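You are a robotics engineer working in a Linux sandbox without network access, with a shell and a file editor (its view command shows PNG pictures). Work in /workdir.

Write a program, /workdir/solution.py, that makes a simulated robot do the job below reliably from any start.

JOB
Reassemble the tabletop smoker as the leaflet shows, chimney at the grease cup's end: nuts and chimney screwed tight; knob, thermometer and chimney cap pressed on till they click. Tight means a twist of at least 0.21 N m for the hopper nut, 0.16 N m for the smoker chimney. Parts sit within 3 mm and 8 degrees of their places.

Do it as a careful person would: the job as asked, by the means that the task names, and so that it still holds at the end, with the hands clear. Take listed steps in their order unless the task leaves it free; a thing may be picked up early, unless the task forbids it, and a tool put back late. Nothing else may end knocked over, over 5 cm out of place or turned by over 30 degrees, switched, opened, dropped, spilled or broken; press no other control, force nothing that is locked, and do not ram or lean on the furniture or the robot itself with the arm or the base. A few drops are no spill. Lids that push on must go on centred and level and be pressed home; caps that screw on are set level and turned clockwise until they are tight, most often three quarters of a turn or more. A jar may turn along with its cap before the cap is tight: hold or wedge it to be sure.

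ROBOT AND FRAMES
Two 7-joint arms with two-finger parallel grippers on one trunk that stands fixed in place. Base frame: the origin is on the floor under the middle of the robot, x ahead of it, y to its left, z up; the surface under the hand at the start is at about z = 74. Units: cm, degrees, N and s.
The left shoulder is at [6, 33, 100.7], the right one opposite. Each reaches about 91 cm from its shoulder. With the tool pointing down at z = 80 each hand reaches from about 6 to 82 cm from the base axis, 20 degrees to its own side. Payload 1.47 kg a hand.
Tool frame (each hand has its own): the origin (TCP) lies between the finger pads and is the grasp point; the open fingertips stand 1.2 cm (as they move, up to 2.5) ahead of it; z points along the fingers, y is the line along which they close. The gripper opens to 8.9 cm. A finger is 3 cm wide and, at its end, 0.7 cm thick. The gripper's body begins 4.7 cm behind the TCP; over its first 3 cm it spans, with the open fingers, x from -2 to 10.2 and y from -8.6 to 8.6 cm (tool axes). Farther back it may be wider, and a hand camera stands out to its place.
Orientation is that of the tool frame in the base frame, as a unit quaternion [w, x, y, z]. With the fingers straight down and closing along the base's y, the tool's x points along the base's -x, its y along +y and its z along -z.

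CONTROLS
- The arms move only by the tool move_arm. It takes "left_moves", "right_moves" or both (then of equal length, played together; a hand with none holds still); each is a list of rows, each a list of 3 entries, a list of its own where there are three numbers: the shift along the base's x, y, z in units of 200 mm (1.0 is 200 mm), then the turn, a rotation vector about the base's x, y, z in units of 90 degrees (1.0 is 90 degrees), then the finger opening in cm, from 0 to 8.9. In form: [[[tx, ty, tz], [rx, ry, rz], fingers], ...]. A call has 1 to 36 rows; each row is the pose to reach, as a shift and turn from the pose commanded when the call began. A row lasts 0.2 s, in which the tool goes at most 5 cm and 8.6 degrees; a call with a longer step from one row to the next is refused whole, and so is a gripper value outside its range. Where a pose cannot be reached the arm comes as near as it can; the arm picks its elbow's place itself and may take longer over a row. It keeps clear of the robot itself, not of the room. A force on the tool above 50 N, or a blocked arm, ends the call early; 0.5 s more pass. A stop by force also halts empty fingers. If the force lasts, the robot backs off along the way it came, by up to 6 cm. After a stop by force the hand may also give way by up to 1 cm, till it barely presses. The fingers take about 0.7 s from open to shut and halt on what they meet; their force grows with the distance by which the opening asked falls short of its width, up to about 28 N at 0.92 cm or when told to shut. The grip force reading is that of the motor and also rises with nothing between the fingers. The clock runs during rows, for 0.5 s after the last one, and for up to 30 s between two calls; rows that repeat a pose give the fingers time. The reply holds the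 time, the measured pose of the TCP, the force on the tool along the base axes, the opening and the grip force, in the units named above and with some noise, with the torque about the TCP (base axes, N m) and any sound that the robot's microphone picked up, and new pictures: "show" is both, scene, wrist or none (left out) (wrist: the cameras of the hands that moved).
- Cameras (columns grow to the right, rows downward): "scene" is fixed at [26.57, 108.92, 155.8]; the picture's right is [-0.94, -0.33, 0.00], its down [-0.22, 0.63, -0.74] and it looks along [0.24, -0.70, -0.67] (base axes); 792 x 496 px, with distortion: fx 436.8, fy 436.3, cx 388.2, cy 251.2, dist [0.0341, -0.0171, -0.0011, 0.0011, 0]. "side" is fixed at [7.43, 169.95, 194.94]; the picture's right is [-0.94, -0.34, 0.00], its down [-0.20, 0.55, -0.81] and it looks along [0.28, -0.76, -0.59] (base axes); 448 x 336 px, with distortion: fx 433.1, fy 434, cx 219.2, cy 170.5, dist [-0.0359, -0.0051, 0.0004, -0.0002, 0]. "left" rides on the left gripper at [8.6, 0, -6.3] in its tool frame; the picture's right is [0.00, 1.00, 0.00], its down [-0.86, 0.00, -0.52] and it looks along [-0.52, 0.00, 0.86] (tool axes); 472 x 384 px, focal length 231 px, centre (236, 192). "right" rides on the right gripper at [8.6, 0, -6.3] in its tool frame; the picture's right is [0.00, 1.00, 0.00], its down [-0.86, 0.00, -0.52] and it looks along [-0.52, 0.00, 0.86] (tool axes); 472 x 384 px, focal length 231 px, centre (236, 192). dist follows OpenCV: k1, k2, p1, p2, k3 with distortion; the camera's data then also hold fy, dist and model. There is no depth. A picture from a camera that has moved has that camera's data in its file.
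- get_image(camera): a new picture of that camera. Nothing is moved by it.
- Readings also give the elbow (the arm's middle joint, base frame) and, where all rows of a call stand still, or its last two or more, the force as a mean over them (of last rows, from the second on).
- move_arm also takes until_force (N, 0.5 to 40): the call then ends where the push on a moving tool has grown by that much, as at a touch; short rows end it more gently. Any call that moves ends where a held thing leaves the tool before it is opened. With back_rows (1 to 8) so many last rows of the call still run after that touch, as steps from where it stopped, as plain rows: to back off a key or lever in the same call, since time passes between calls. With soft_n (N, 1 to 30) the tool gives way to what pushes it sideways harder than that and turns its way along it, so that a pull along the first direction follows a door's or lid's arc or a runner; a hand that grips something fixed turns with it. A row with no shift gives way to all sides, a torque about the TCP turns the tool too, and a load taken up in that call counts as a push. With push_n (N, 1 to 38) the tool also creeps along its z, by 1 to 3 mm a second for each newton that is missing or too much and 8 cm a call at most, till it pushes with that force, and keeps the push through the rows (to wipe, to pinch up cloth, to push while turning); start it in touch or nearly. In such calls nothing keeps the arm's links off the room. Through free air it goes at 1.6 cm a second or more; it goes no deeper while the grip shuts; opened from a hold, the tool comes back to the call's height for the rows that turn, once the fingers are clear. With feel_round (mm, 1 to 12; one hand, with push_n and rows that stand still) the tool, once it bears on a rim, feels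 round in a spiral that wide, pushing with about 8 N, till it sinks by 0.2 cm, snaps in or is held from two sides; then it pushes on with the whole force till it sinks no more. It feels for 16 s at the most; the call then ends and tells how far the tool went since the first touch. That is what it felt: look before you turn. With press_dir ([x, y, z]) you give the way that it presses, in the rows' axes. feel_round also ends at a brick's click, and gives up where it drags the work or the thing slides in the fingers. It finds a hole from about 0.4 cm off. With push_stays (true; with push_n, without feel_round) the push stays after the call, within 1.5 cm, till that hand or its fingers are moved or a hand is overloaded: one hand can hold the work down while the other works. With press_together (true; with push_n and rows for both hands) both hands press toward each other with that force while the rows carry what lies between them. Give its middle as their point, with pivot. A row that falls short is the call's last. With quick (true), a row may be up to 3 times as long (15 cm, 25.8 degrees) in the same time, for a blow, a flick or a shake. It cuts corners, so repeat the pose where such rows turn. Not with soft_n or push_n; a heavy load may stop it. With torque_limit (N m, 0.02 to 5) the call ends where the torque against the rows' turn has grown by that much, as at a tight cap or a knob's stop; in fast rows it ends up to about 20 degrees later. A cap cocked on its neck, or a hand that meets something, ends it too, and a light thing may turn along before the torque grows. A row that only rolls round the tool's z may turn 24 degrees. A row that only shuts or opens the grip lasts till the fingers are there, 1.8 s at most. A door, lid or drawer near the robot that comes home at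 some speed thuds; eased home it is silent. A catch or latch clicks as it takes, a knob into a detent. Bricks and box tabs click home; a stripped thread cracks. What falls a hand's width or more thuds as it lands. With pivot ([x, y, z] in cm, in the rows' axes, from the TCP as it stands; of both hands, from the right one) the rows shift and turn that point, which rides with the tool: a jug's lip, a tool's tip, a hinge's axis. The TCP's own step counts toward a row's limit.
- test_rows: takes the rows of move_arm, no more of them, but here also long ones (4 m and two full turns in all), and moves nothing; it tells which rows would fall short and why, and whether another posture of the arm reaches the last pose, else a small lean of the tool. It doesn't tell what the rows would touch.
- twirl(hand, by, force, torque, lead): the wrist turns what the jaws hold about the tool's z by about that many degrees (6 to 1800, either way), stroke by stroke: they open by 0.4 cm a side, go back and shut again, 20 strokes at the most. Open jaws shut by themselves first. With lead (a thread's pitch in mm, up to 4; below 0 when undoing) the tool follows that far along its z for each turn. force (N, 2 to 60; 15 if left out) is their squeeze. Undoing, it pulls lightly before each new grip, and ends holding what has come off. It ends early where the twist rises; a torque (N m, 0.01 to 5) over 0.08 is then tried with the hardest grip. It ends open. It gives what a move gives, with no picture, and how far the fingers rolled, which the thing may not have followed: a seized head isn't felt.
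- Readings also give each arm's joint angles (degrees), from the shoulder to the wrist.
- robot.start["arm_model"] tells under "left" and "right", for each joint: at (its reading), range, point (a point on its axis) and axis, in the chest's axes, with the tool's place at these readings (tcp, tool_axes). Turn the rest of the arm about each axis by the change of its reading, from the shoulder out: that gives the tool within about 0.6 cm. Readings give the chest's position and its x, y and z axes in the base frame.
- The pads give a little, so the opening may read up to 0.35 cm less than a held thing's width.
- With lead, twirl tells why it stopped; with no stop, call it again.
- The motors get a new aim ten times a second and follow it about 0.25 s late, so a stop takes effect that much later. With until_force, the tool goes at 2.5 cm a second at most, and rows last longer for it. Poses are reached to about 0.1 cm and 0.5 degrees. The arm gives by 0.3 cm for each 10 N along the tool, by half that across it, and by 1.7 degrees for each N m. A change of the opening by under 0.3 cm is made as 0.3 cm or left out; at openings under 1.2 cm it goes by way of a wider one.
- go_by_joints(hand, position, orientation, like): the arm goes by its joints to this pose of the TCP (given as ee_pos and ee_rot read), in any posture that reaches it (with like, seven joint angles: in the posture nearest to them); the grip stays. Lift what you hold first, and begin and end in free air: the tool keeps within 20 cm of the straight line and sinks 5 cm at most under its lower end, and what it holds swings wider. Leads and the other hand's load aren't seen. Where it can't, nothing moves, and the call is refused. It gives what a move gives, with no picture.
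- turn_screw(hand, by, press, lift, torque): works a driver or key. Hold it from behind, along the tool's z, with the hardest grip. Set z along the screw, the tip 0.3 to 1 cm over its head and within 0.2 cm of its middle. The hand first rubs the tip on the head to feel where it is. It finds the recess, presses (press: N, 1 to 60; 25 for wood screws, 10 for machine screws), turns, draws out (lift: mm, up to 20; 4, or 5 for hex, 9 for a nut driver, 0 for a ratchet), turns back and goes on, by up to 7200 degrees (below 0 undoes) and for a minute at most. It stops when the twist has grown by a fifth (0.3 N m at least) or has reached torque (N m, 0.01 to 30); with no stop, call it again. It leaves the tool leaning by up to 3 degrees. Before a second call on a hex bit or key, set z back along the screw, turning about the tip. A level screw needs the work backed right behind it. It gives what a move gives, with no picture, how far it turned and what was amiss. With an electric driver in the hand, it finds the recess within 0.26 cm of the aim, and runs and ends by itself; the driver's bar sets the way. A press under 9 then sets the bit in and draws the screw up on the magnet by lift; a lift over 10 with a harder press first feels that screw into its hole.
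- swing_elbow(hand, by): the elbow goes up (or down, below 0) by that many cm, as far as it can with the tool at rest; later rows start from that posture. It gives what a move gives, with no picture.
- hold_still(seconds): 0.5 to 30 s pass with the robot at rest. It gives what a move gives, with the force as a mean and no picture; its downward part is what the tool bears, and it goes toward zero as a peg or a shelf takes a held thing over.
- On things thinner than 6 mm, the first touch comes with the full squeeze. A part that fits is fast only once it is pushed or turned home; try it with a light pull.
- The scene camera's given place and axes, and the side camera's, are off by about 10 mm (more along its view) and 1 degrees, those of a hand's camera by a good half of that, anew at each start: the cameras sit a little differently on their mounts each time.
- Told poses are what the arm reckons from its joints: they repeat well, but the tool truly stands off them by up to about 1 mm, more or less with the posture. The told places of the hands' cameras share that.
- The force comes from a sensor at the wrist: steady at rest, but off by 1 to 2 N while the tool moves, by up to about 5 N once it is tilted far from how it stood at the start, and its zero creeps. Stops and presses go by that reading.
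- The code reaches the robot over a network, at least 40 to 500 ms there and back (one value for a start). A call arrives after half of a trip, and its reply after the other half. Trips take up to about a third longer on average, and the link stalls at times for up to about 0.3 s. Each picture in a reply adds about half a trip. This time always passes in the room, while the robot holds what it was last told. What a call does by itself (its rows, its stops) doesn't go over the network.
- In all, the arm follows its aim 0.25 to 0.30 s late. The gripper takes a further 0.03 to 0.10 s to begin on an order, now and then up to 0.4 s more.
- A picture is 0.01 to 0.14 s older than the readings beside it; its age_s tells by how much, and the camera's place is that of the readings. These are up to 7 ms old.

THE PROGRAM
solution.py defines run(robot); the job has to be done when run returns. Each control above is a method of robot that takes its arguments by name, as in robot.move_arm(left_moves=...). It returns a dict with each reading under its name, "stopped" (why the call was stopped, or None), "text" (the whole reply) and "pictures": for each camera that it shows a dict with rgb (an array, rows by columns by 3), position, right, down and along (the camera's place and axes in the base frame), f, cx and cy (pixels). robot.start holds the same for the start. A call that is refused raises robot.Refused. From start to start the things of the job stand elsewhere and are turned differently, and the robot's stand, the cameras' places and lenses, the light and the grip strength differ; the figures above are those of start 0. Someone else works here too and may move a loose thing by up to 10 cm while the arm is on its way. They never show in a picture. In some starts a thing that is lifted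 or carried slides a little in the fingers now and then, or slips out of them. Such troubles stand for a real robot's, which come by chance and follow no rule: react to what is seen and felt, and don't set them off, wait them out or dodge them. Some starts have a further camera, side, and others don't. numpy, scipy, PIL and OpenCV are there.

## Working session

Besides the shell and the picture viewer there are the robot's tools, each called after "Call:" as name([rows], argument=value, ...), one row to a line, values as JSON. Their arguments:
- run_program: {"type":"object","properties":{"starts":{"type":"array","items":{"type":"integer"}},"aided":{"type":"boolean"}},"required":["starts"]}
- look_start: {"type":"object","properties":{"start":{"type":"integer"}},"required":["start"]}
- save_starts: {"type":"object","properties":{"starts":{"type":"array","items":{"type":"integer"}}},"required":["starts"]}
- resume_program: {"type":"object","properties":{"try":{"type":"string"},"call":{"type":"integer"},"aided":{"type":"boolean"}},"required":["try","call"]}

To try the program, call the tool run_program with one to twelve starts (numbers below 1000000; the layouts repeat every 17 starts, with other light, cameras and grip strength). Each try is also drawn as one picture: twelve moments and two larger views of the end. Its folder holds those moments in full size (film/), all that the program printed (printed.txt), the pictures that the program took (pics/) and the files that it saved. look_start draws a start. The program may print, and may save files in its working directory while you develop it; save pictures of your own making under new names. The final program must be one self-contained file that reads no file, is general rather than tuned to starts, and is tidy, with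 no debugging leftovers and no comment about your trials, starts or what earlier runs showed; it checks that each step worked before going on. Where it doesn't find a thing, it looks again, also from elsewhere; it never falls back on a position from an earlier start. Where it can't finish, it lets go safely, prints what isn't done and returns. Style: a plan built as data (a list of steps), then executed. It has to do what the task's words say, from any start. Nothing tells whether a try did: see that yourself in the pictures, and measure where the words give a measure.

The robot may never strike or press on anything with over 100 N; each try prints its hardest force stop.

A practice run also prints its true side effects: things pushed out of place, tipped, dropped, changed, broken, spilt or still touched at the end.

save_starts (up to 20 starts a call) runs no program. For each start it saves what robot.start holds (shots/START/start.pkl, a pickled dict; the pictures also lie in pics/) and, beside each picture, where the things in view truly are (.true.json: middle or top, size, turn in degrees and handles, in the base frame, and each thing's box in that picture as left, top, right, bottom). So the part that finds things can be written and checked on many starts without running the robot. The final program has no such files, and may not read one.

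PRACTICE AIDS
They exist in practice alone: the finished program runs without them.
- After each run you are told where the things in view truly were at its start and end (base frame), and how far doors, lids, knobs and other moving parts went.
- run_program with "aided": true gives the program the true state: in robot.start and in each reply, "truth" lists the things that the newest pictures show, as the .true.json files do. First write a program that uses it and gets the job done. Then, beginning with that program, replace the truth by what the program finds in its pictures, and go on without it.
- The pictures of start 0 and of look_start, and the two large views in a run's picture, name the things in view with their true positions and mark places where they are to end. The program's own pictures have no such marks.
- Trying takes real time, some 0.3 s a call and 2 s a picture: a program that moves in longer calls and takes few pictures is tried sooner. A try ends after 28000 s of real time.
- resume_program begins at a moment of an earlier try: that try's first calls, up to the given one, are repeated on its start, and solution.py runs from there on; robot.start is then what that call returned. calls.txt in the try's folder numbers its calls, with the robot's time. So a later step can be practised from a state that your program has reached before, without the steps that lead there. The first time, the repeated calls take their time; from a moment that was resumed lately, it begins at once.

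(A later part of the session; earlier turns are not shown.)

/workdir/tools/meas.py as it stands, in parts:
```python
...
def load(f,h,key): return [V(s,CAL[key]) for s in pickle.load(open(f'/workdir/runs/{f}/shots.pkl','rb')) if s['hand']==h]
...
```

Call:
run_program(starts=[116,117,118,119,120,121,122,123,124,125,126,127])

```text
start 116: the program ran to its end; ended at 1737 s after 702 calls; force stops 0; side effects: none; picture: runs/026_start116/film.png
truly, at the start (base frame, cm): pellet auger middle [27.8, -6.7, 75.2], turned -11.0 degrees; auger motor middle [29.0, 2.9, 76.3], turned -84.0 degrees; draft fan middle [25.3, 11.2, 76.8], turned 27.0 degrees; small pellet hopper middle [38.8, -34.5, 78.5], turned -92.0 degrees; hopper guard middle [49.4, -54.4, 75.2], turned -90.0 degrees; hopper cover middle [35.1, -48.4, 75.5], turned 14.0 degrees; fire pot middle [31.0, 30.6, 75.8], turned -99.0 degrees; burn plate middle [24.8, 21.8, 76.0], turned 10.0 degrees; heat baffle middle [28.1, 45.9, 77.1], turned -114.0 degrees; small drip pan middle [46.4, 45.0, 74.9], turned -82.0 degrees; half grate middle [61.0, -34.0, 75.2], turned -92.0 degrees; half grate middle [70.6, -51.8, 75.2], turned 118.0 degrees; grease cup middle [32.2, 11.5, 76.4], turned 0.0 degrees; smoker hood middle [73.9, 48.9, 79.5], turned -134.0 degrees; control knob middle [33.7, -20.8, 74.9], turned 121.0 degrees; hopper nut middle [23.8, -27.0, 74.7], turned -131.0 degrees
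truly, at the end (base frame, cm): pellet auger middle [49.9, -10.4, 79.9], turned 90.0 degrees; auger motor middle [49.9, -19.3, 83.3], turned -90.0 degrees; draft fan middle [58.2, -19.3, 83.8], turned 90.0 degrees; small pellet hopper middle [50.0, -10.5, 85.9], turned -90.0 degrees; hopper guard middle [50.0, -10.4, 88.7], turned -90.0 degrees; hopper cover middle [50.0, -10.3, 91.4], turned 90.0 degrees; fire pot middle [50.1, 9.1, 78.8], turned 151.0 degrees; burn plate middle [50.1, 8.9, 79.4], turned -20.0 degrees; heat baffle middle [50.0, 9.1, 80.1], turned 90.0 degrees; small drip pan middle [50.0, 9.1, 84.5], turned 90.0 degrees; half grate middle [49.9, 15.6, 86.8], turned -90.0 degrees; half grate middle [49.9, 2.7, 86.8], turned 90.0 degrees; grease cup middle [49.9, 25.8, 79.2], turned -31.0 degrees; smoker hood middle [49.9, 9.0, 92.3], turned -90.0 degrees; control knob middle [42.7, -19.3, 81.9], turned -150.0 degrees; hopper nut middle [59.2, -10.5, 89.2], turned -87.0 degrees
Trying again: the thermometer slipped out of the fingers.
Trying again: the thermometer is not where it was.
Trying again: the thermometer does not click.
The smoker is assembled.

start 117: the program ran to its end; ended at 1326 s after 576 calls; force stops 0; side effects: none; picture: runs/026_start117/film.png
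truly, at the start (base frame, cm): pellet auger middle [32.3, -19.9, 75.6], turned -133.0 degrees; auger motor middle [36.4, 18.9, 76.3], turned 64.0 degrees; draft fan middle [39.7, 2.6, 76.8], turned 171.0 degrees; small pellet hopper middle [50.1, -30.7, 78.5], turned -91.0 degrees; hopper guard middle [54.4, -47.9, 75.2], turned -87.0 degrees; hopper cover middle [38.8, -47.1, 75.5], turned 145.0 degrees; fire pot middle [37.2, 33.4, 75.8], turned 25.0 degrees; burn plate middle [39.0, -5.3, 76.0], turned 128.0 degrees; heat baffle middle [39.3, 48.9, 77.1], turned -89.0 degrees; small drip pan middle [59.0, 54.8, 74.9], turned -90.0 degrees; half grate middle [72.6, -37.0, 75.2], turned -104.0 degrees; half grate middle [76.0, -55.4, 75.2], turned 87.0 degrees; grease cup middle [31.6, 4.5, 76.4], turned 29.0 degrees; smoker hood middle [84.4, 42.5, 79.5], turned -60.0 degrees; control knob middle [31.9, -58.1, 74.9], turned -118.0 degrees; hopper nut middle [29.1, -31.0, 74.7], turned 100.0 degrees
truly, at the end (base frame, cm): pellet auger middle [55.0, -10.5, 79.9], turned -90.0 degrees; auger motor middle [55.0, -19.2, 83.3], turned 90.0 degrees; draft fan middle [63.3, -19.3, 83.8], turned -90.0 degrees; small pellet hopper middle [55.0, -10.5, 85.9], turned -90.0 degrees; hopper guard middle [55.1, -10.4, 88.7], turned -90.0 degrees; hopper cover middle [55.1, -10.5, 91.4], turned -90.0 degrees; fire pot middle [55.0, 9.0, 78.8], turned -4.0 degrees; burn plate middle [55.1, 9.1, 79.4], turned 176.0 degrees; heat baffle middle [55.0, 9.1, 80.1], turned 90.0 degrees; small drip pan middle [55.0, 9.1, 84.5], turned 90.0 degrees; half grate middle [55.1, 15.4, 86.8], turned -90.0 degrees; half grate middle [55.1, 2.7, 86.8], turned 90.0 degrees; grease cup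 middle [55.1, 25.9, 79.2], turned 139.0 degrees; smoker hood middle [55.0, 9.0, 92.3], turned -90.0 degrees; control knob middle [47.7, -19.3, 81.9], turned -87.0 degrees; hopper nut middle [45.8, -10.5, 89.2], turned 109.0 degrees
Trying again: the fingers met something on their way down to the hopper.
The smoker is assembled.

start 118: the program ran to its end; ended at 1582 s after 678 calls; force stops 0; side effects: none; picture: runs/026_start118/film.png
truly, at the start (base frame, cm): pellet auger middle [43.5, -23.5, 76.0], turned -90.0 degrees; auger motor middle [43.5, -9.8, 76.3], turned -39.0 degrees; draft fan middle [40.0, 15.3, 76.8], turned -155.0 degrees; small pellet hopper middle [59.9, -38.7, 78.5], turned -89.0 degrees; hopper guard middle [67.4, -55.2, 75.2], turned -68.0 degrees; hopper cover middle [51.0, -55.5, 75.5], turned -171.0 degrees; fire pot middle [48.6, 22.0, 75.8], turned 24.0 degrees; burn plate middle [39.1, 3.7, 76.0], turned 169.0 degrees; heat baffle middle [43.8, 36.0, 77.1], turned -91.0 degrees; small drip pan middle [60.0, 41.0, 74.9], turned -90.0 degrees; half grate middle [92.8, -38.1, 75.2], turned -118.0 degrees; half grate middle [86.5, -58.6, 75.2], turned 110.0 degrees; grease cup middle [48.0, 12.6, 76.4], turned -42.0 degrees; smoker hood middle [87.3, 45.1, 79.5], turned 39.0 degrees; control knob middle [38.3, -61.1, 74.9], turned 37.0 degrees; hopper nut middle [42.3, -36.3, 74.7], turned -78.0 degrees
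truly, at the end (base frame, cm): pellet auger middle [65.1, -15.5, 79.9], turned -90.0 degrees; auger motor middle [65.0, -24.2, 83.3], turned -90.0 degrees; draft fan middle [73.1, -24.3, 83.8], turned -90.0 degrees; small pellet hopper middle [65.1, -15.4, 85.9], turned -90.0 degrees; hopper guard middle [65.2, -15.3, 88.7], turned -90.0 degrees; hopper cover middle [65.2, -15.6, 91.4], turned -90.0 degrees; fire pot middle [65.1, 4.0, 78.8], turned -3.0 degrees; heat baffle middle [65.0, 4.1, 80.1], turned 90.0 degrees; small drip pan middle [64.9, 4.2, 84.5], turned 90.0 degrees; half grate middle [64.9, -2.3, 86.8], turned -90.0 degrees; half grate middle [64.9, 10.5, 86.8], turned 90.0 degrees; grease cup middle [64.9, 20.7, 79.2], turned -92.0 degrees; smoker hood middle [65.0, 4.2, 92.3], turned -90.0 degrees; control knob middle [57.7, -24.3, 81.9], turned 66.0 degrees; hopper nut middle [74.2, -15.5, 89.2], turned -90.0 degrees; hopper nut middle [55.8, -15.5, 89.2], turned 12.0 degrees
The smoker is assembled.

start 119: the program ran to its end; ended at 1609 s after 691 calls; force stops 0; side effects: none; picture: runs/026_start119/film.png
truly, at the start (base frame, cm): pellet auger middle [47.4, -35.0, 75.2], turned 153.0 degrees; auger motor middle [38.9, 5.6, 76.3], turned -162.0 degrees; draft fan middle [34.5, 31.6, 76.8], turned -61.0 degrees; small pellet hopper middle [55.2, -21.6, 78.5], turned -97.0 degrees; hopper guard middle [60.7, -43.6, 75.2], turned 112.0 degrees; hopper cover middle [40.2, -46.1, 75.5], turned 168.0 degrees; fire pot middle [35.1, 40.3, 75.8], turned -143.0 degrees; burn plate middle [37.4, 24.5, 76.0], turned -95.0 degrees; heat baffle middle [36.5, 51.9, 77.1], turned -176.0 degrees; small drip pan middle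 [53.0, 56.6, 74.9], turned -86.0 degrees; half grate middle [78.4, -22.4, 75.2], turned -89.0 degrees; half grate middle [84.3, -40.6, 75.2], turned -60.0 degrees; grease cup middle [43.5, 14.3, 76.4], turned 67.0 degrees; smoker hood middle [87.6, 59.6, 79.5], turned 59.0 degrees; control knob middle [51.9, -45.6, 74.9], turned 175.0 degrees; hopper nut middle [38.8, -26.6, 74.7], turned -100.0 degrees
truly, at the end (base frame, cm): pellet auger middle [60.0, -0.4, 79.9], turned -90.0 degrees; auger motor middle [60.0, -9.4, 83.3], turned -90.0 degrees; draft fan middle [68.3, -9.3, 83.8], turned -90.0 degrees; small pellet hopper middle [60.0, -0.4, 85.9], turned -90.0 degrees; hopper guard middle [60.1, -0.4, 88.7], turned 90.0 degrees; hopper cover middle [60.0, -0.4, 91.4], turned -92.0 degrees; fire pot middle [60.0, 19.1, 78.8], turned -159.0 degrees; burn plate middle [60.1, 19.2, 79.4], turned -144.0 degrees; heat baffle middle [60.2, 19.1, 80.1], turned 90.0 degrees; small drip pan middle [60.1, 19.1, 84.5], turned 90.0 degrees; half grate middle [60.0, 12.5, 86.8], turned -90.0 degrees; half grate middle [59.9, 25.4, 86.8], turned -90.0 degrees; grease cup middle [60.1, 35.9, 79.2], turned -63.0 degrees; smoker hood middle [60.0, 19.0, 92.3], turned -90.0 degrees; control knob middle [52.7, -9.3, 81.9], turned -122.0 degrees; hopper nut middle [50.8, -0.5, 89.2], turned -112.0 degrees
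Trying again: the pot slipped out of the fingers.
Trying again: the hood slipped out of the fingers.
The smoker is assembled.

start 120: the program ran to its end; ended at 1352 s after 588 calls; force stops 0; side effects: none; picture: runs/026_start120/film.png
truly, at the start (base frame, cm): pellet auger middle [30.9, 0.1, 75.2], turned 106.0 degrees; auger motor middle [38.3, 5.4, 76.3], turned -118.0 degrees; draft fan middle [28.5, -13.4, 76.8], turned -159.0 degrees; small pellet hopper middle [51.1, -27.5, 78.5], turned -89.0 degrees; hopper guard middle [61.3, -41.4, 75.2], turned 14.0 degrees; hopper cover middle [44.7, -45.0, 75.5], turned 110.0 degrees; fire pot middle [35.8, 34.6, 75.8], turned 59.0 degrees; burn plate middle [28.7, 14.3, 76.0], turned -122.0 degrees; heat baffle middle [34.8, 49.5, 77.1], turned -80.0 degrees; small drip pan middle [54.7, 49.9, 74.9], turned -98.0 degrees; half grate middle [83.8, -27.7, 75.2], turned -21.0 degrees; half grate middle [78.9, -49.7, 75.2], turned 75.0 degrees; grease cup middle [31.0, 23.8, 76.4], turned -104.0 degrees; smoker hood middle [83.0, 50.4, 79.5], turned 12.0 degrees; control knob middle [30.3, -53.4, 74.9], turned 73.0 degrees; hopper nut middle [30.7, -33.8, 74.7], turned -161.0 degrees
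truly, at the end (base frame, cm): pellet auger middle [55.0, -5.4, 79.9], turned 90.0 degrees; auger motor middle [55.0, -14.4, 83.3], turned 90.0 degrees; draft fan middle [63.2, -14.3, 83.8], turned -90.0 degrees; small pellet hopper middle [55.1, -5.4, 85.9], turned -90.0 degrees; hopper guard middle [55.1, -5.4, 88.7], turned 90.0 degrees; hopper cover middle [55.1, -5.5, 91.4], turned 90.0 degrees; fire pot middle [55.0, 14.1, 78.8], turned 24.0 degrees; burn plate middle [55.0, 14.0, 79.4], turned -149.0 degrees; heat baffle middle [55.0, 14.0, 80.1], turned 90.0 degrees; small drip pan middle [55.0, 13.9, 84.5], turned 90.0 degrees; half grate middle [55.0, 7.6, 86.8], turned 90.0 degrees; half grate middle [55.0, 20.4, 86.8], turned 90.0 degrees; grease cup middle [55.0, 30.7, 79.2], turned 7.0 degrees; smoker hood middle [55.0, 13.9, 92.3], turned -90.0 degrees; control knob middle [47.7, -14.3, 81.9], turned 140.0 degrees; hopper nut middle [45.8, -5.5, 89.2], turned -154.0 degrees
Trying again: the fingers did not close on the hood.
The smoker is assembled.

start 121: the program ran to its end; ended at 1887 s after 784 calls; force stops 0; side effects: none; picture: runs/026_start121/film.png
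truly, at the start (base frame, cm): pellet auger middle [46.0, -10.7, 75.6], turned 1.0 degrees; auger motor middle [49.6, -2.3, 76.3], turned 27.0 degrees; draft fan middle [44.0, -22.2, 76.8], turned -77.0 degrees; small pellet hopper middle [58.6, -21.5, 78.5], turned -94.0 degrees; hopper guard middle [65.5, -40.0, 75.2], turned 118.0 degrees; hopper cover middle [44.2, -37.9, 75.5], turned 99.0 degrees; fire pot middle [47.2, 32.9, 75.8], turned 73.0 degrees; burn plate middle [37.8, 12.7, 76.0], turned 72.0 degrees; heat baffle middle [44.8, 47.7, 77.1], turned 85.0 degrees; small drip pan middle [62.8, 55.2, 74.9], turned -79.0 degrees; half grate middle [80.9, -23.6, 75.2], turned -90.0 degrees; half grate middle [85.1, -42.6, 75.2], turned 5.0 degrees; grease cup middle [47.2, 24.2, 76.4], turned -173.0 degrees; smoker hood middle [93.1, 52.4, 79.5], turned -162.0 degrees; control knob middle [42.7, 4.8, 74.9], turned 53.0 degrees; hopper nut middle [38.4, -21.1, 74.7], turned -3.0 degrees
truly, at the end (base frame, cm): pellet auger middle [65.0, -0.4, 79.9], turned 90.0 degrees; auger motor middle [65.0, -9.4, 83.3], turned 90.0 degrees; draft fan middle [73.3, -9.3, 83.8], turned -90.0 degrees; small pellet hopper middle [65.1, -0.5, 85.9], turned -90.0 degrees; hopper guard middle [65.2, -0.5, 88.7], turned 90.0 degrees; hopper cover middle [65.0, -0.4, 91.4], turned 90.0 degrees; fire pot middle [65.0, 19.0, 78.8], turned 24.0 degrees; burn plate middle [65.0, 19.0, 79.4], turned 40.0 degrees; heat baffle middle [65.0, 19.0, 80.1], turned -90.0 degrees; small drip pan middle [65.0, 19.0, 84.5], turned 90.0 degrees; half grate middle [64.9, 12.6, 86.8], turned -90.0 degrees; half grate middle [65.1, 25.4, 86.8], turned 90.0 degrees; grease cup middle [65.0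, 35.8, 79.2], turned 157.0 degrees; smoker hood middle [65.0, 19.0, 92.3], turned -90.0 degrees; control knob middle [57.7, -9.3, 81.9], turned 64.0 degrees; hopper nut middle [55.8, -0.5, 89.2], turned -15.0 degrees
Trying again: the pan slipped out of the fingers.
Trying again: the grate slipped out of the fingers.
Trying again: the right arm does not reach that far.
Trying again: the hood slipped out of the fingers.
Trying again: the hood slipped out of the fingers.
The smoker is assembled.

start 122: the program ran to its end; ended at 1410 s after 636 calls; force stops 0; side effects: none; picture: runs/026_start122/film.png
truly, at the start (base frame, cm): pellet auger middle [44.2, -19.3, 75.6], turned -20.0 degrees; auger motor middle [39.8, 9.3, 76.3], turned -150.0 degrees; draft fan middle [47.3, -7.8, 76.8], turned 153.0 degrees; small pellet hopper middle [59.9, -32.7, 78.5], turned -98.0 degrees; hopper guard middle [63.0, -48.5, 75.2], turned -79.0 degrees; hopper cover middle [46.6, -56.4, 75.5], turned -8.0 degrees; fire pot middle [46.4, 31.0, 75.8], turned -110.0 degrees; burn plate middle [42.8, 18.9, 76.0], turned 113.0 degrees; heat baffle middle [60.5, 36.3, 77.1], turned 85.0 degrees; small drip pan middle [62.8, 57.1, 74.9], turned -89.0 degrees; half grate middle [89.9, -30.9, 75.2], turned -74.0 degrees; half grate middle [84.5, -52.0, 75.2], turned -45.0 degrees; grease cup middle [50.1, 10.3, 76.4], turned 81.0 degrees; smoker hood middle [92.7, 46.8, 79.5], turned -157.0 degrees; control knob middle [41.2, -46.0, 74.9], turned -90.0 degrees; hopper nut middle [44.8, -33.9, 74.7], turned -14.0 degrees
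truly, at the end (base frame, cm): pellet auger middle [65.1, -10.5, 79.9], turned 90.0 degrees; auger motor middle [64.9, -19.4, 83.3], turned -90.0 degrees; draft fan middle [73.3, -19.3, 83.8], turned 90.0 degrees; small pellet hopper middle [64.9, -10.6, 85.9], turned -90.0 degrees; hopper guard middle [64.8, -10.5, 88.7], turned -89.0 degrees; hopper cover middle [65.0, -10.6, 91.4], turned 90.0 degrees; fire pot middle [65.1, 9.1, 78.8], turned -140.0 degrees; burn plate middle [65.2, 9.0, 79.4], turned 62.0 degrees; heat baffle middle [65.1, 9.1, 80.1], turned -90.0 degrees; small drip pan middle [65.0, 9.2, 84.5], turned 90.0 degrees; half grate middle [65.0, 15.4, 86.8], turned -90.0 degrees; half grate middle [65.1, 2.6, 86.8], turned 90.0 degrees; grease cup middle [65.0, 25.9, 79.2], turned 11.0 degrees; smoker hood middle [65.0, 9.0, 92.3], turned -90.0 degrees; control knob middle [57.7, -19.3, 81.9], turned -82.0 degrees; hopper nut middle [74.2, -10.5, 89.2], turned -29.0 degrees
The smoker is assembled.

start 123: the program ran to its end; ended at 1536 s after 629 calls; force stops 0; side effects: none; picture: runs/026_start123/film.png
truly, at the start (base frame, cm): pellet auger middle [27.8, -18.0, 75.2], turned 106.0 degrees; auger motor middle [30.2, -3.5, 76.3], turned -177.0 degrees; draft fan middle [36.0, 2.4, 76.8], turned 12.0 degrees; small pellet hopper middle [50.3, -27.5, 78.5], turned -91.0 degrees; hopper guard middle [62.8, -44.4, 75.2], turned -70.0 degrees; hopper cover middle [38.7, -50.1, 75.5], turned -57.0 degrees; fire pot middle [32.1, 22.1, 75.8], turned -155.0 degrees; burn plate middle [31.7, 31.3, 76.0], turned -167.0 degrees; heat baffle middle [32.9, 43.8, 77.1], turned -88.0 degrees; small drip pan middle [48.9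, 50.4, 74.9], turned -90.0 degrees; half grate middle [75.6, -27.1, 75.2], turned -97.0 degrees; half grate middle [79.3, -44.4, 75.2], turned -89.0 degrees; grease cup middle [32.7, 9.7, 76.4], turned 129.0 degrees; smoker hood middle [80.6, 49.2, 79.5], turned -73.0 degrees; control knob middle [40.6, -37.9, 74.9], turned -151.0 degrees; hopper nut middle [33.5, -25.2, 74.7], turned 88.0 degrees
truly, at the end (base frame, cm): pellet auger middle [55.0, -5.5, 79.9], turned 90.0 degrees; auger motor middle [55.1, -14.3, 83.3], turned 90.0 degrees; draft fan middle [63.1, -14.3, 83.8], turned 90.0 degrees; small pellet hopper middle [55.0, -5.4, 85.9], turned -90.0 degrees; hopper guard middle [55.0, -5.4, 88.7], turned -90.0 degrees; hopper cover middle [55.1, -5.5, 91.4], turned 90.0 degrees; fire pot middle [55.1, 14.1, 78.8], turned -145.0 degrees; burn plate middle [55.1, 14.1, 79.4], turned 125.0 degrees; heat baffle middle [54.9, 13.9, 80.1], turned 89.0 degrees; small drip pan middle [55.1, 14.0, 84.5], turned 90.0 degrees; half grate middle [55.0, 20.4, 86.8], turned -90.0 degrees; half grate middle [54.9, 7.6, 86.8], turned -90.0 degrees; grease cup middle [55.1, 30.8, 79.2], turned -101.0 degrees; smoker hood middle [55.2, 14.1, 92.3], turned -90.0 degrees; control knob middle [47.7, -14.3, 81.9], turned -142.0 degrees; hopper nut middle [64.2, -5.5, 89.2], turned 82.0 degrees
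Trying again: the motor is not where it was.
Trying again: the guard slipped out of the fingers.
Trying again: the chimney slipped out of the fingers.
The smoker is assembled.

start 124: the program ran to its end; ended at 1856 s after 738 calls; force stops 0; side effects: none; picture: runs/026_start124/film.png
truly, at the start (base frame, cm): pellet auger middle [31.6, -7.5, 75.5], turned 57.0 degrees; auger motor middle [33.6, 9.4, 76.3], turned -74.0 degrees; draft fan middle [26.1, 7.0, 76.8], turned 100.0 degrees; small pellet hopper middle [42.9, -21.8, 78.5], turned -86.0 degrees; hopper guard middle [53.0, -41.8, 75.2], turned -84.0 degrees; hopper cover middle [30.7, -38.1, 75.5], turned 129.0 degrees; fire pot middle [27.5, 34.6, 75.8], turned -51.0 degrees; burn plate middle [22.9, 17.4, 76.0], turned -90.0 degrees; heat baffle middle [28.3, 50.7, 77.1], turned -90.0 degrees; small drip pan middle [47.9, 57.4, 74.9], turned -92.0 degrees; half grate middle [66.3, -23.3, 75.2], turned -101.0 degrees; half grate middle [75.1, -42.8, 75.2], turned -59.0 degrees; grease cup middle [33.4, 24.1, 76.4], turned -88.0 degrees; smoker hood middle [74.5, 57.9, 79.5], turned 47.0 degrees; control knob middle [43.0, -33.8, 74.9], turned -142.0 degrees; hopper nut middle [22.6, -11.5, 74.7], turned 174.0 degrees
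truly, at the end (base frame, cm): pellet auger middle [50.0, -0.5, 79.9], turned 90.0 degrees; auger motor middle [50.1, -9.3, 83.3], turned 91.0 degrees; draft fan middle [58.3, -9.3, 83.8], turned 90.0 degrees; small pellet hopper middle [50.1, -0.6, 85.9], turned -90.0 degrees; hopper guard middle [50.1, -0.6, 88.7], turned -90.0 degrees; hopper cover middle [50.2, -0.7, 91.4], turned 90.0 degrees; fire pot middle [50.0, 19.0, 78.8], turned -102.0 degrees; burn plate middle [50.1, 19.0, 79.4], turned -120.0 degrees; heat baffle middle [50.1, 19.0, 80.1], turned 90.0 degrees; small drip pan middle [50.1, 19.0, 84.5], turned 90.0 degrees; half grate middle [50.1, 25.3, 86.8], turned -90.0 degrees; half grate middle [50.1, 12.7, 86.8], turned -90.0 degrees; grease cup middle [50.0, 35.7, 79.2], turned 146.0 degrees; smoker hood middle [50.1, 19.1, 92.3], turned -90.0 degrees; control knob middle [42.7, -9.3, 81.9], turned -51.0 degrees; hopper nut middle [40.8, -0.5, 89.2], turned 161.0 degrees
Trying again: the auger slipped out of the fingers.
Trying again: the fingers met something on their way down to the auger.
Trying again: the fingers met something on their way down to the auger.
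Trying again: the fingers met something on their way down to the auger.
Trying again: the fingers met something on their way down to the auger.
Trying again: the grate slipped out of the fingers.
The smoker is assembled.

start 125: the program ran to its end; ended at 1673 s after 600 calls; force stops 0; side effects: none; picture: runs/026_start125/film.png
truly, at the start (base frame, cm): pellet auger middle [33.7, -6.9, 75.2], turned -22.0 degrees; auger motor middle [38.1, 3.1, 76.3], turned -70.0 degrees; draft fan middle [39.4, 17.3, 76.8], turned 111.0 degrees; small pellet hopper middle [48.2, -30.9, 78.5], turned -95.0 degrees; hopper guard middle [52.8, -50.5, 75.2], turned -81.0 degrees; hopper cover middle [41.0, -46.7, 75.5], turned -92.0 degrees; fire pot middle [36.7, 28.3, 75.8], turned -61.0 degrees; burn plate middle [28.2, 11.5, 76.0], turned -24.0 degrees; heat baffle middle [35.5, 40.1, 77.1], turned -89.0 degrees; small drip pan middle [53.4, 44.7, 74.9], turned -87.0 degrees; half grate middle [71.2, -32.5, 75.2], turned -90.0 degrees; half grate middle [72.0, -50.7, 75.2], turned 124.0 degrees; grease cup middle [35.0, 10.5, 76.4], turned -90.0 degrees; smoker hood middle [79.6, 51.3, 79.5], turned 160.0 degrees; control knob middle [35.5, -56.3, 74.9], turned 10.0 degrees; hopper nut middle [30.1, -43.5, 74.7], turned -88.0 degrees
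truly, at the end (base frame, cm): pellet auger middle [55.0, -10.5, 79.9], turned -90.0 degrees; auger motor middle [55.0, -19.3, 83.3], turned -90.0 degrees; draft fan middle [63.3, -19.3, 83.8], turned 90.0 degrees; small pellet hopper middle [55.1, -10.5, 85.9], turned -90.0 degrees; hopper guard middle [55.2, -10.5, 88.7], turned -90.0 degrees; hopper cover middle [55.2, -10.4, 91.4], turned -90.0 degrees; fire pot middle [55.1, 9.0, 78.8], turned -51.0 degrees; burn plate middle [55.1, 8.9, 79.4], turned -34.0 degrees; heat baffle middle [55.1, 9.1, 80.1], turned 91.0 degrees; small drip pan middle [55.1, 9.0, 84.5], turned 90.0 degrees; half grate middle [55.1, 2.7, 86.8], turned -90.0 degrees; half grate middle [55.1, 15.4, 86.8], turned 90.0 degrees; grease cup middle [55.1, 25.8, 79.2], turned 59.0 degrees; smoker hood middle [55.0, 8.9, 92.3], turned -90.0 degrees; control knob middle [47.7, -19.3, 81.9], turned 38.0 degrees; hopper nut middle [64.2, -10.5, 89.2], turned -62.0 degrees
Trying again: the fingers did not close on the auger.
The smoker is assembled.

start 126: the program ran to its end; ended at 1855 s after 1027 calls; force stops 0; side effects: none; picture: runs/026_start126/film.png
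truly, at the start (base frame, cm): pellet auger middle [33.5, -13.5, 76.0], turned -90.0 degrees; auger motor middle [35.9, 2.6, 76.3], turned -43.0 degrees; draft fan middle [39.0, 32.4, 76.8], turned -19.0 degrees; small pellet hopper middle [49.7, -26.6, 78.5], turned -97.0 degrees; hopper guard middle [56.9, -51.1, 75.2], turned -135.0 degrees; hopper cover middle [44.4, -42.7, 75.5], turned -89.0 degrees; fire pot middle [29.5, 28.8, 75.8], turned 48.0 degrees; burn plate middle [39.9, -13.6, 76.0], turned 95.0 degrees; heat baffle middle [34.9, 42.0, 77.1], turned -91.0 degrees; small drip pan middle [54.6, 52.7, 74.9], turned -88.0 degrees; half grate middle [76.3, -28.2, 75.2], turned -97.0 degrees; half grate middle [82.4, -47.7, 75.2], turned -19.0 degrees; grease cup middle [37.4, 15.7, 76.4], turned 157.0 degrees; smoker hood middle [80.1, 47.9, 79.5], turned -177.0 degrees; control knob middle [38.1, -52.5, 74.9], turned -78.0 degrees; hopper nut middle [29.8, -22.3, 74.7], turned 133.0 degrees
truly, at the end (base frame, cm): pellet auger middle [55.1, -5.4, 79.9], turned -90.0 degrees; auger motor middle [55.1, -14.3, 83.3], turned 90.0 degrees; draft fan middle [63.2, -14.4, 83.8], turned -90.0 degrees; small pellet hopper middle [55.0, -5.5, 85.9], turned -90.0 degrees; hopper guard middle [55.1, -5.4, 88.7], turned -90.0 degrees; hopper cover middle [55.0, -5.4, 91.4], turned -90.0 degrees; fire pot middle [54.9, 14.0, 78.8], turned -63.0 degrees; burn plate middle [55.0, 13.9, 79.4], turned 165.0 degrees; heat baffle middle [55.1, 14.1, 80.1], turned 90.0 degrees; small drip pan middle [55.0, 14.2, 84.5], turned 90.0 degrees; half grate middle [55.0, 20.4, 86.8], turned -90.0 degrees; half grate middle [55.1, 7.7, 86.8], turned 90.0 degrees; grease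 cup middle [55.0, 30.9, 79.2], turned 127.0 degrees; smoker hood middle [55.1, 14.0, 92.3], turned -90.0 degrees; control knob middle [47.7, -14.3, 81.9], turned 12.0 degrees; hopper nut middle [64.2, -5.5, 89.2], turned 124.0 degrees
Trying again: the nut does not get tight.
Trying again: the nut does not get tight.
Trying again: the chimney slipped out of the fingers.
The smoker is assembled.

start 127: the program ran to its end; ended at 1659 s after 717 calls; force stops 0; side effects: none; picture: runs/026_start127/film.png
truly, at the start (base frame, cm): pellet auger middle [35.1, -10.7, 75.5], turned 175.0 degrees; auger motor middle [37.8, 1.0, 76.3], turned -56.0 degrees; draft fan middle [44.6, -17.4, 76.8], turned -11.0 degrees; small pellet hopper middle [53.5, -27.0, 78.5], turned -90.0 degrees; hopper guard middle [61.6, -40.8, 75.2], turned 89.0 degrees; hopper cover middle [49.4, -41.5, 75.5], turned -65.0 degrees; fire pot middle [40.8, 29.8, 75.8], turned 94.0 degrees; burn plate middle [31.3, 14.6, 76.0], turned 71.0 degrees; heat baffle middle [39.1, 44.0, 77.1], turned 14.0 degrees; small drip pan middle [57.7, 50.3, 74.9], turned -82.0 degrees; half grate middle [77.6, -26.7, 75.2], turned -94.0 degrees; half grate middle [80.1, -46.0, 75.2], turned -40.0 degrees; grease cup middle [39.7, 20.6, 76.4], turned -107.0 degrees; smoker hood middle [84.2, 49.8, 79.5], turned -173.0 degrees; control knob middle [50.0, -55.4, 74.9], turned -96.0 degrees; hopper nut middle [35.1, -27.0, 74.7], turned -42.0 degrees
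truly, at the end (base frame, cm): pellet auger middle [59.9, -5.5, 79.9], turned -90.0 degrees; auger motor middle [56.8, -14.3, 83.9], turned -90.0 degrees; draft fan middle [68.2, -14.3, 83.8], turned 90.0 degrees; small pellet hopper middle [60.1, -5.4, 85.9], turned -90.0 degrees; hopper cover middle [60.2, -5.4, 91.4], turned -90.0 degrees; fire pot middle [60.1, 14.1, 78.8], turned 68.0 degrees; burn plate middle [60.1, 14.0, 79.4], turned 42.0 degrees; heat baffle middle [59.9, 13.8, 80.1], turned -90.0 degrees; small drip pan middle [59.9, 14.1, 84.5], turned 90.0 degrees; half grate middle [60.0, 20.4, 86.8], turned -90.0 degrees; half grate middle [59.9, 7.7, 86.8], turned -90.0 degrees; grease cup middle [59.9, 30.8, 79.2], turned 42.0 degrees; smoker hood middle [59.9, 14.1, 92.3], turned -90.0 degrees; hopper nut middle [69.2, -5.5, 89.2], turned -74.0 degrees; hopper nut middle [50.8, -5.5, 89.2], turned -75.0 degrees; smoker chimney middle [61.1, 23.4, 97.8], turned -2.0 degrees
Trying again: the fingers met something on their way down to the thermometer.
Trying again: the guard slipped out of the fingers.
The smoker is assembled.
```

```bash
cd /workdir && ls runs/026_start127 runs/026_start127/film | head -40 && ls runs/026_start127/pics | wc -l && python tools/ends.py 026 116 117 118 119 120 121 122 123 124 125 126 127; cat tools/ends.py
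```

```text
runs/026_start127:
calls.txt
film
film.png
pics
printed.txt
solution.py

runs/026_start127/film:
00_0s.png
01_35s.png
02_113s.png
03_182s.png
04_262s.png
05_404s.png
06_558s.png
07_856s.png
08_1009s.png
09_1190s.png
10_1468s.png
11_1659s.png
330
['00_0s.png', '01_46s.png', '02_108s.png', '03_173s.png', '04_274s.png', '05_422s.png', '06_586s.png', '07_804s.png', '08_999s.png', '09_1237s.png', '10_1448s.png', '11_1737s.png']
import sys,cv2,numpy as np,glob
run=sys.argv[1]; ims=[]
for s in sys.argv[2:]:
    fs=sorted(glob.glob(f'runs/{run}_start{s}/film/*'))
    f=[x for x in fs if x.endswith('.png') or x.endswith('.jpg')]
    if s==sys.argv[2]: print([x.split('/')[-1] for x in f])
    im=cv2.imread(f[11] if len(f)>11 else f[-1]); h,w=im.shape[:2]
    c=im[int(.22*h):int(.80*h),int(.24*w):int(.76*w)]; c=cv2.resize(c,(480,335),interpolation=cv2.INTER_CUBIC)
    cv2.putText(c,s,(4,22),0,.8,(0,255,255),2); ims.append(c)
while len(ims)%4: ims.append(ims[0]*0)
cv2.imwrite('v/ends.png',np.vstack([np.hstack(ims[i:i+4]) for i in range(0,len(ims),4)]))
```

View /workdir/runs/026_start127/film.png

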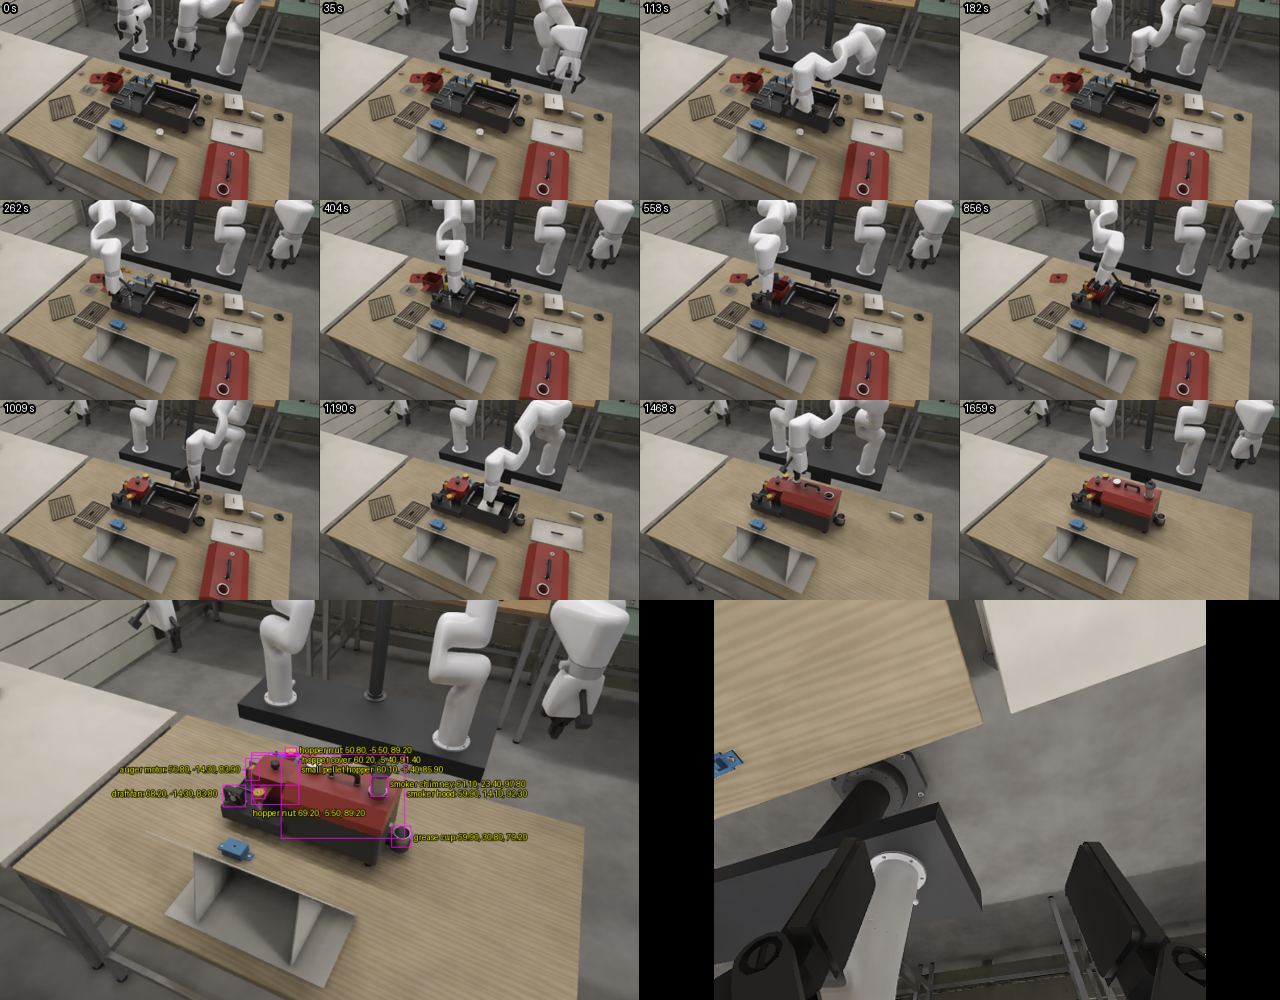

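```bash
cd /workdir && ls runs/026_start127/pics | grep png | head -200 | tr '\n' ' '; echo; head -5 runs/026_start127/calls.txt | cut -c1-400; cat runs/026_start127/pics/$(ls runs/026_start127/pics | grep json | sed -n 40p)
```

```text
000_left.png 000_right.png 000_scene.png 000_side.png 007_left.png 010_left.png 013_left.png 015_left.png 018_left.png 020_left.png 023_left.png 025_left.png 029_left.png 033_right.png 035_right.png 038_right.png 041_right.png 043_right.png 046_right.png 048_right.png 051_right.png 055_right.png 059_left.png 061_left.png 068_left.png 070_left.png 074_left.png 077_left.png 079_left.png 084_left.png 089_left.png 097_right.png 099_right.png 104_right.png 109_right.png 111_right.png 124_right.png 126_right.png 130_right.png 135_right.png 141_right.png 143_right.png 145_right.png 148_right.png 152_right.png 157_right.png 161_right.png 192_right.png 194_right.png 196_right.png 199_right.png 202_right.png 206_right.png 211_right.png 213_right.png 232_right.png 234_right.png 236_right.png 238_right.png 242_right.png 247_right.png 252_right.png 254_right.png 257_right.png 259_right.png 263_right.png 267_right.png 313_right.png 315_right.png 320_right.png 324_right.png 371_right.png 373_right.png 377_right.png 383_right.png 385_right.png 387_right.png 389_right.png 391_right.png 395_right.png 401_right.png 405_right.png 451_right.png 453_right.png 455_right.png 457_right.png 459_right.png 463_right.png 467_right.png 473_right.png 475_right.png 477_right.png 479_right.png 483_right.png 486_right.png 491_right.png 493_right.png 497_left.png 499_left.png 504_left.png 508_left.png 513_left.png 515_left.png 517_left.png 519_left.png 523_left.png 528_left.png 530_left.png 538_left.png 540_left.png 542_left.png 544_left.png 549_left.png 553_left.png 558_left.png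 560_left.png 562_left.png 564_left.png 568_left.png 572_left.png 579_left.png 581_left.png 584_left.png 586_left.png 590_left.png 595_left.png 601_left.png 603_left.png 607_right.png 609_right.png 613_right.png 617_right.png 623_right.png 625_right.png 627_right.png 629_right.png 633_right.png 638_right.png 643_right.png 645_right.png 649_left.png 651_left.png 655_left.png 659_left.png 664_left.png 666_left.png 669_left.png 671_left.png 673_left.png 675_left.png 679_left.png 683_left.png 686_left.png 699_left.png 701_left.png 705_left.png 709_left.png 716_left.png 718_left.png 722_left.png 726_left.png 756_left.png 758_left.png 762_left.png 767_left.png 
1 3.3 s move_arm
2 4.5 s move_arm
3 5.8 s swing_elbow
4 8.5 s move_arm
5 9.9 s swing_elbow
{"position": [68.08, -5.65, 95.16], "right": [1.0, -0.0002, 0.0033], "down": [-0.0019, -0.856, 0.517], "along": [0.0026, -0.517, -0.856], "f": 231.3, "cx": 236.0, "cy": 192.0, "age_s": 0.046}
```

View /workdir/v/ends.png

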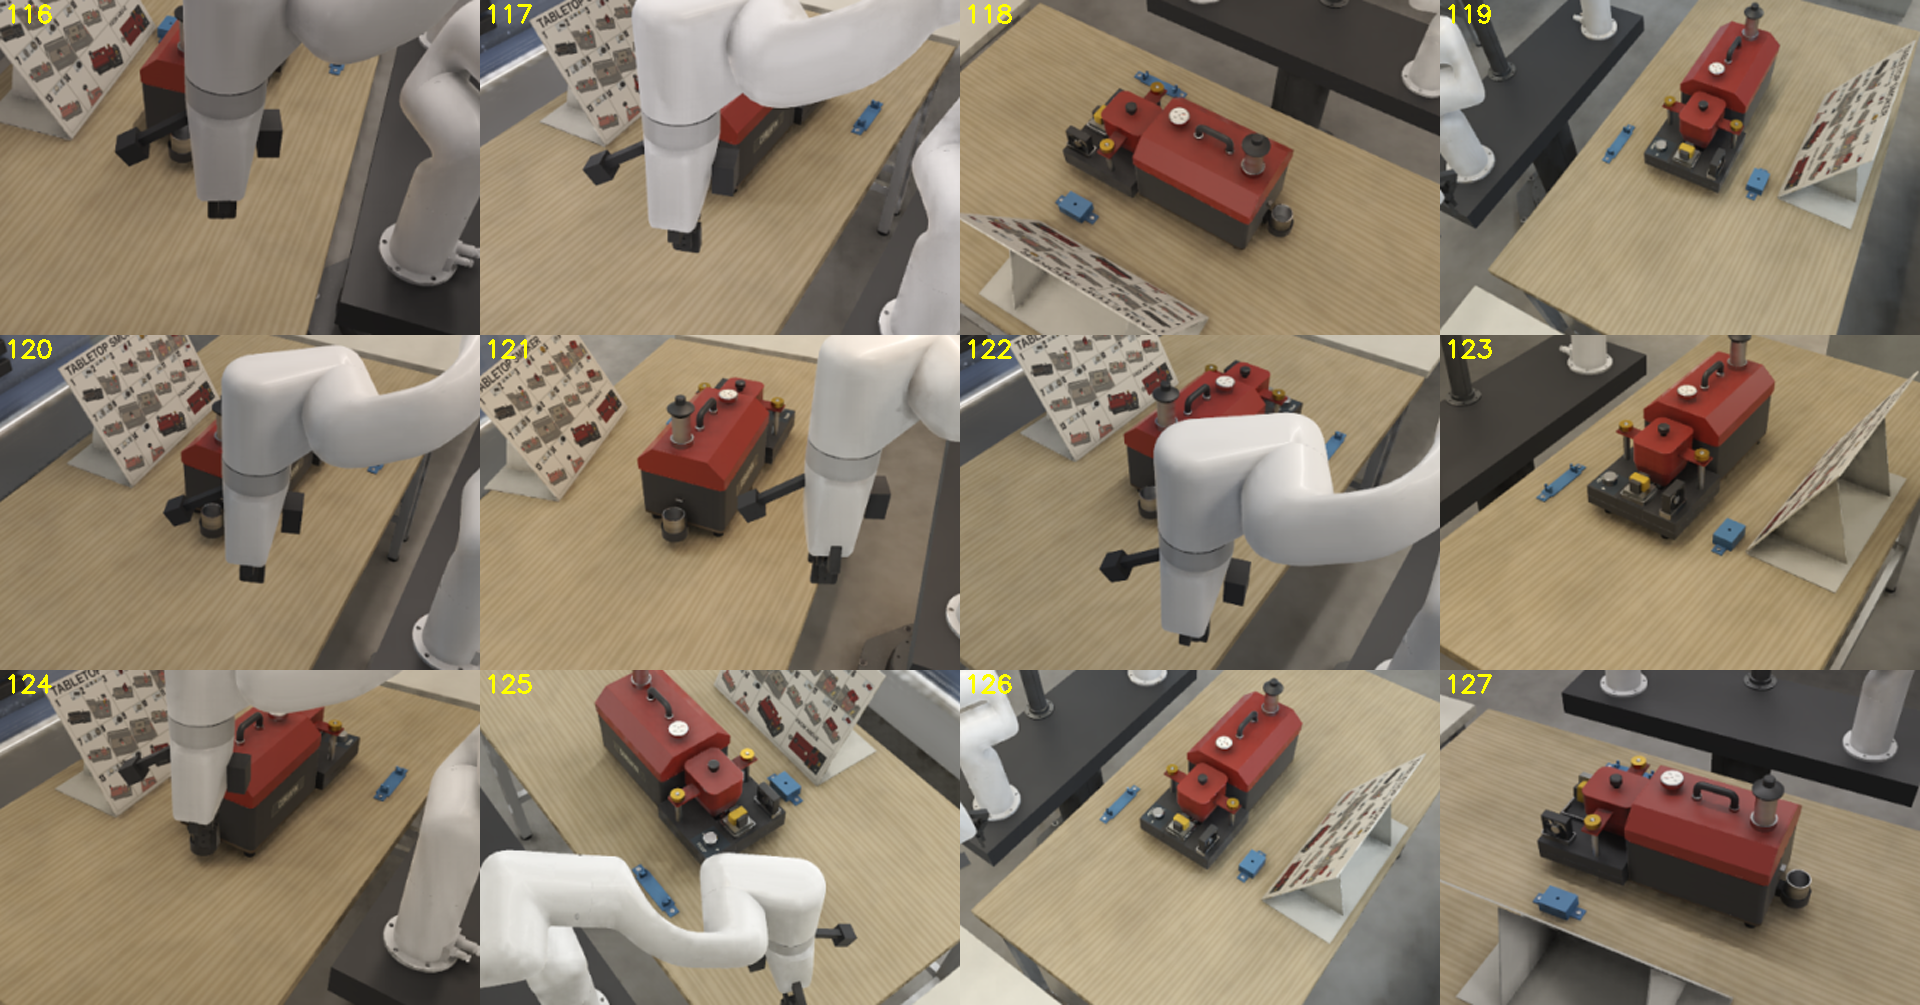

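```bash
cd /workdir && cat > tools/spot.py <<'E'
"""python tools/spot.py RUN_startS x y z size first last : crops of a point from the program's pictures"""
import sys,glob,json,cv2,numpy as np
d=sys.argv[1]; p=np.array(list(map(float,sys.argv[2:5]))); size=float(sys.argv[5]); a,b=int(sys.argv[6]),int(sys.argv[7])
ims=[]
for f in sorted(glob.glob(f'runs/{d}/pics/*.png'),key=lambda f:int(f.split('/')[-1].split('_')[0])):
    n=int(f.split('/')[-1].split('_')[0])
    if not a<=n<=b or n==0: continue
    c=json.load(open(f[:-3]+'json')); v=p-c['position']; z=v@c['along']
    if z<3: continue
    u=c['cx']+c['f']*(v@c['right'])/z; w=c['cy']+c['f']*(v@c['down'])/z
    if not(10<u<462 and 10<w<374): continue
    im=cv2.imread(f); r=c['f']*size/z; k=240/(2*r)
    M=np.array([[k,0,120-k*u],[0,k,120-k*w]]); o=cv2.warpAffine(im,M,(240,240),flags=cv2.INTER_CUBIC)
    o=(255*(o/255.)**.75).astype(np.uint8)
    cv2.putText(o,str(n),(3,18),0,.6,(0,255,255),2); ims.append(o)
ims=ims[:48]
while len(ims)%8: ims.append(ims[0]*0)
cv2.imwrite('v/spot.png',np.vstack([np.hstack(ims[i:i+8]) for i in range(0,len(ims),8)]))
E
python tools/spot.py 026_start127 60 -14.3 83 8 180 500
```

```text
(no output)
```

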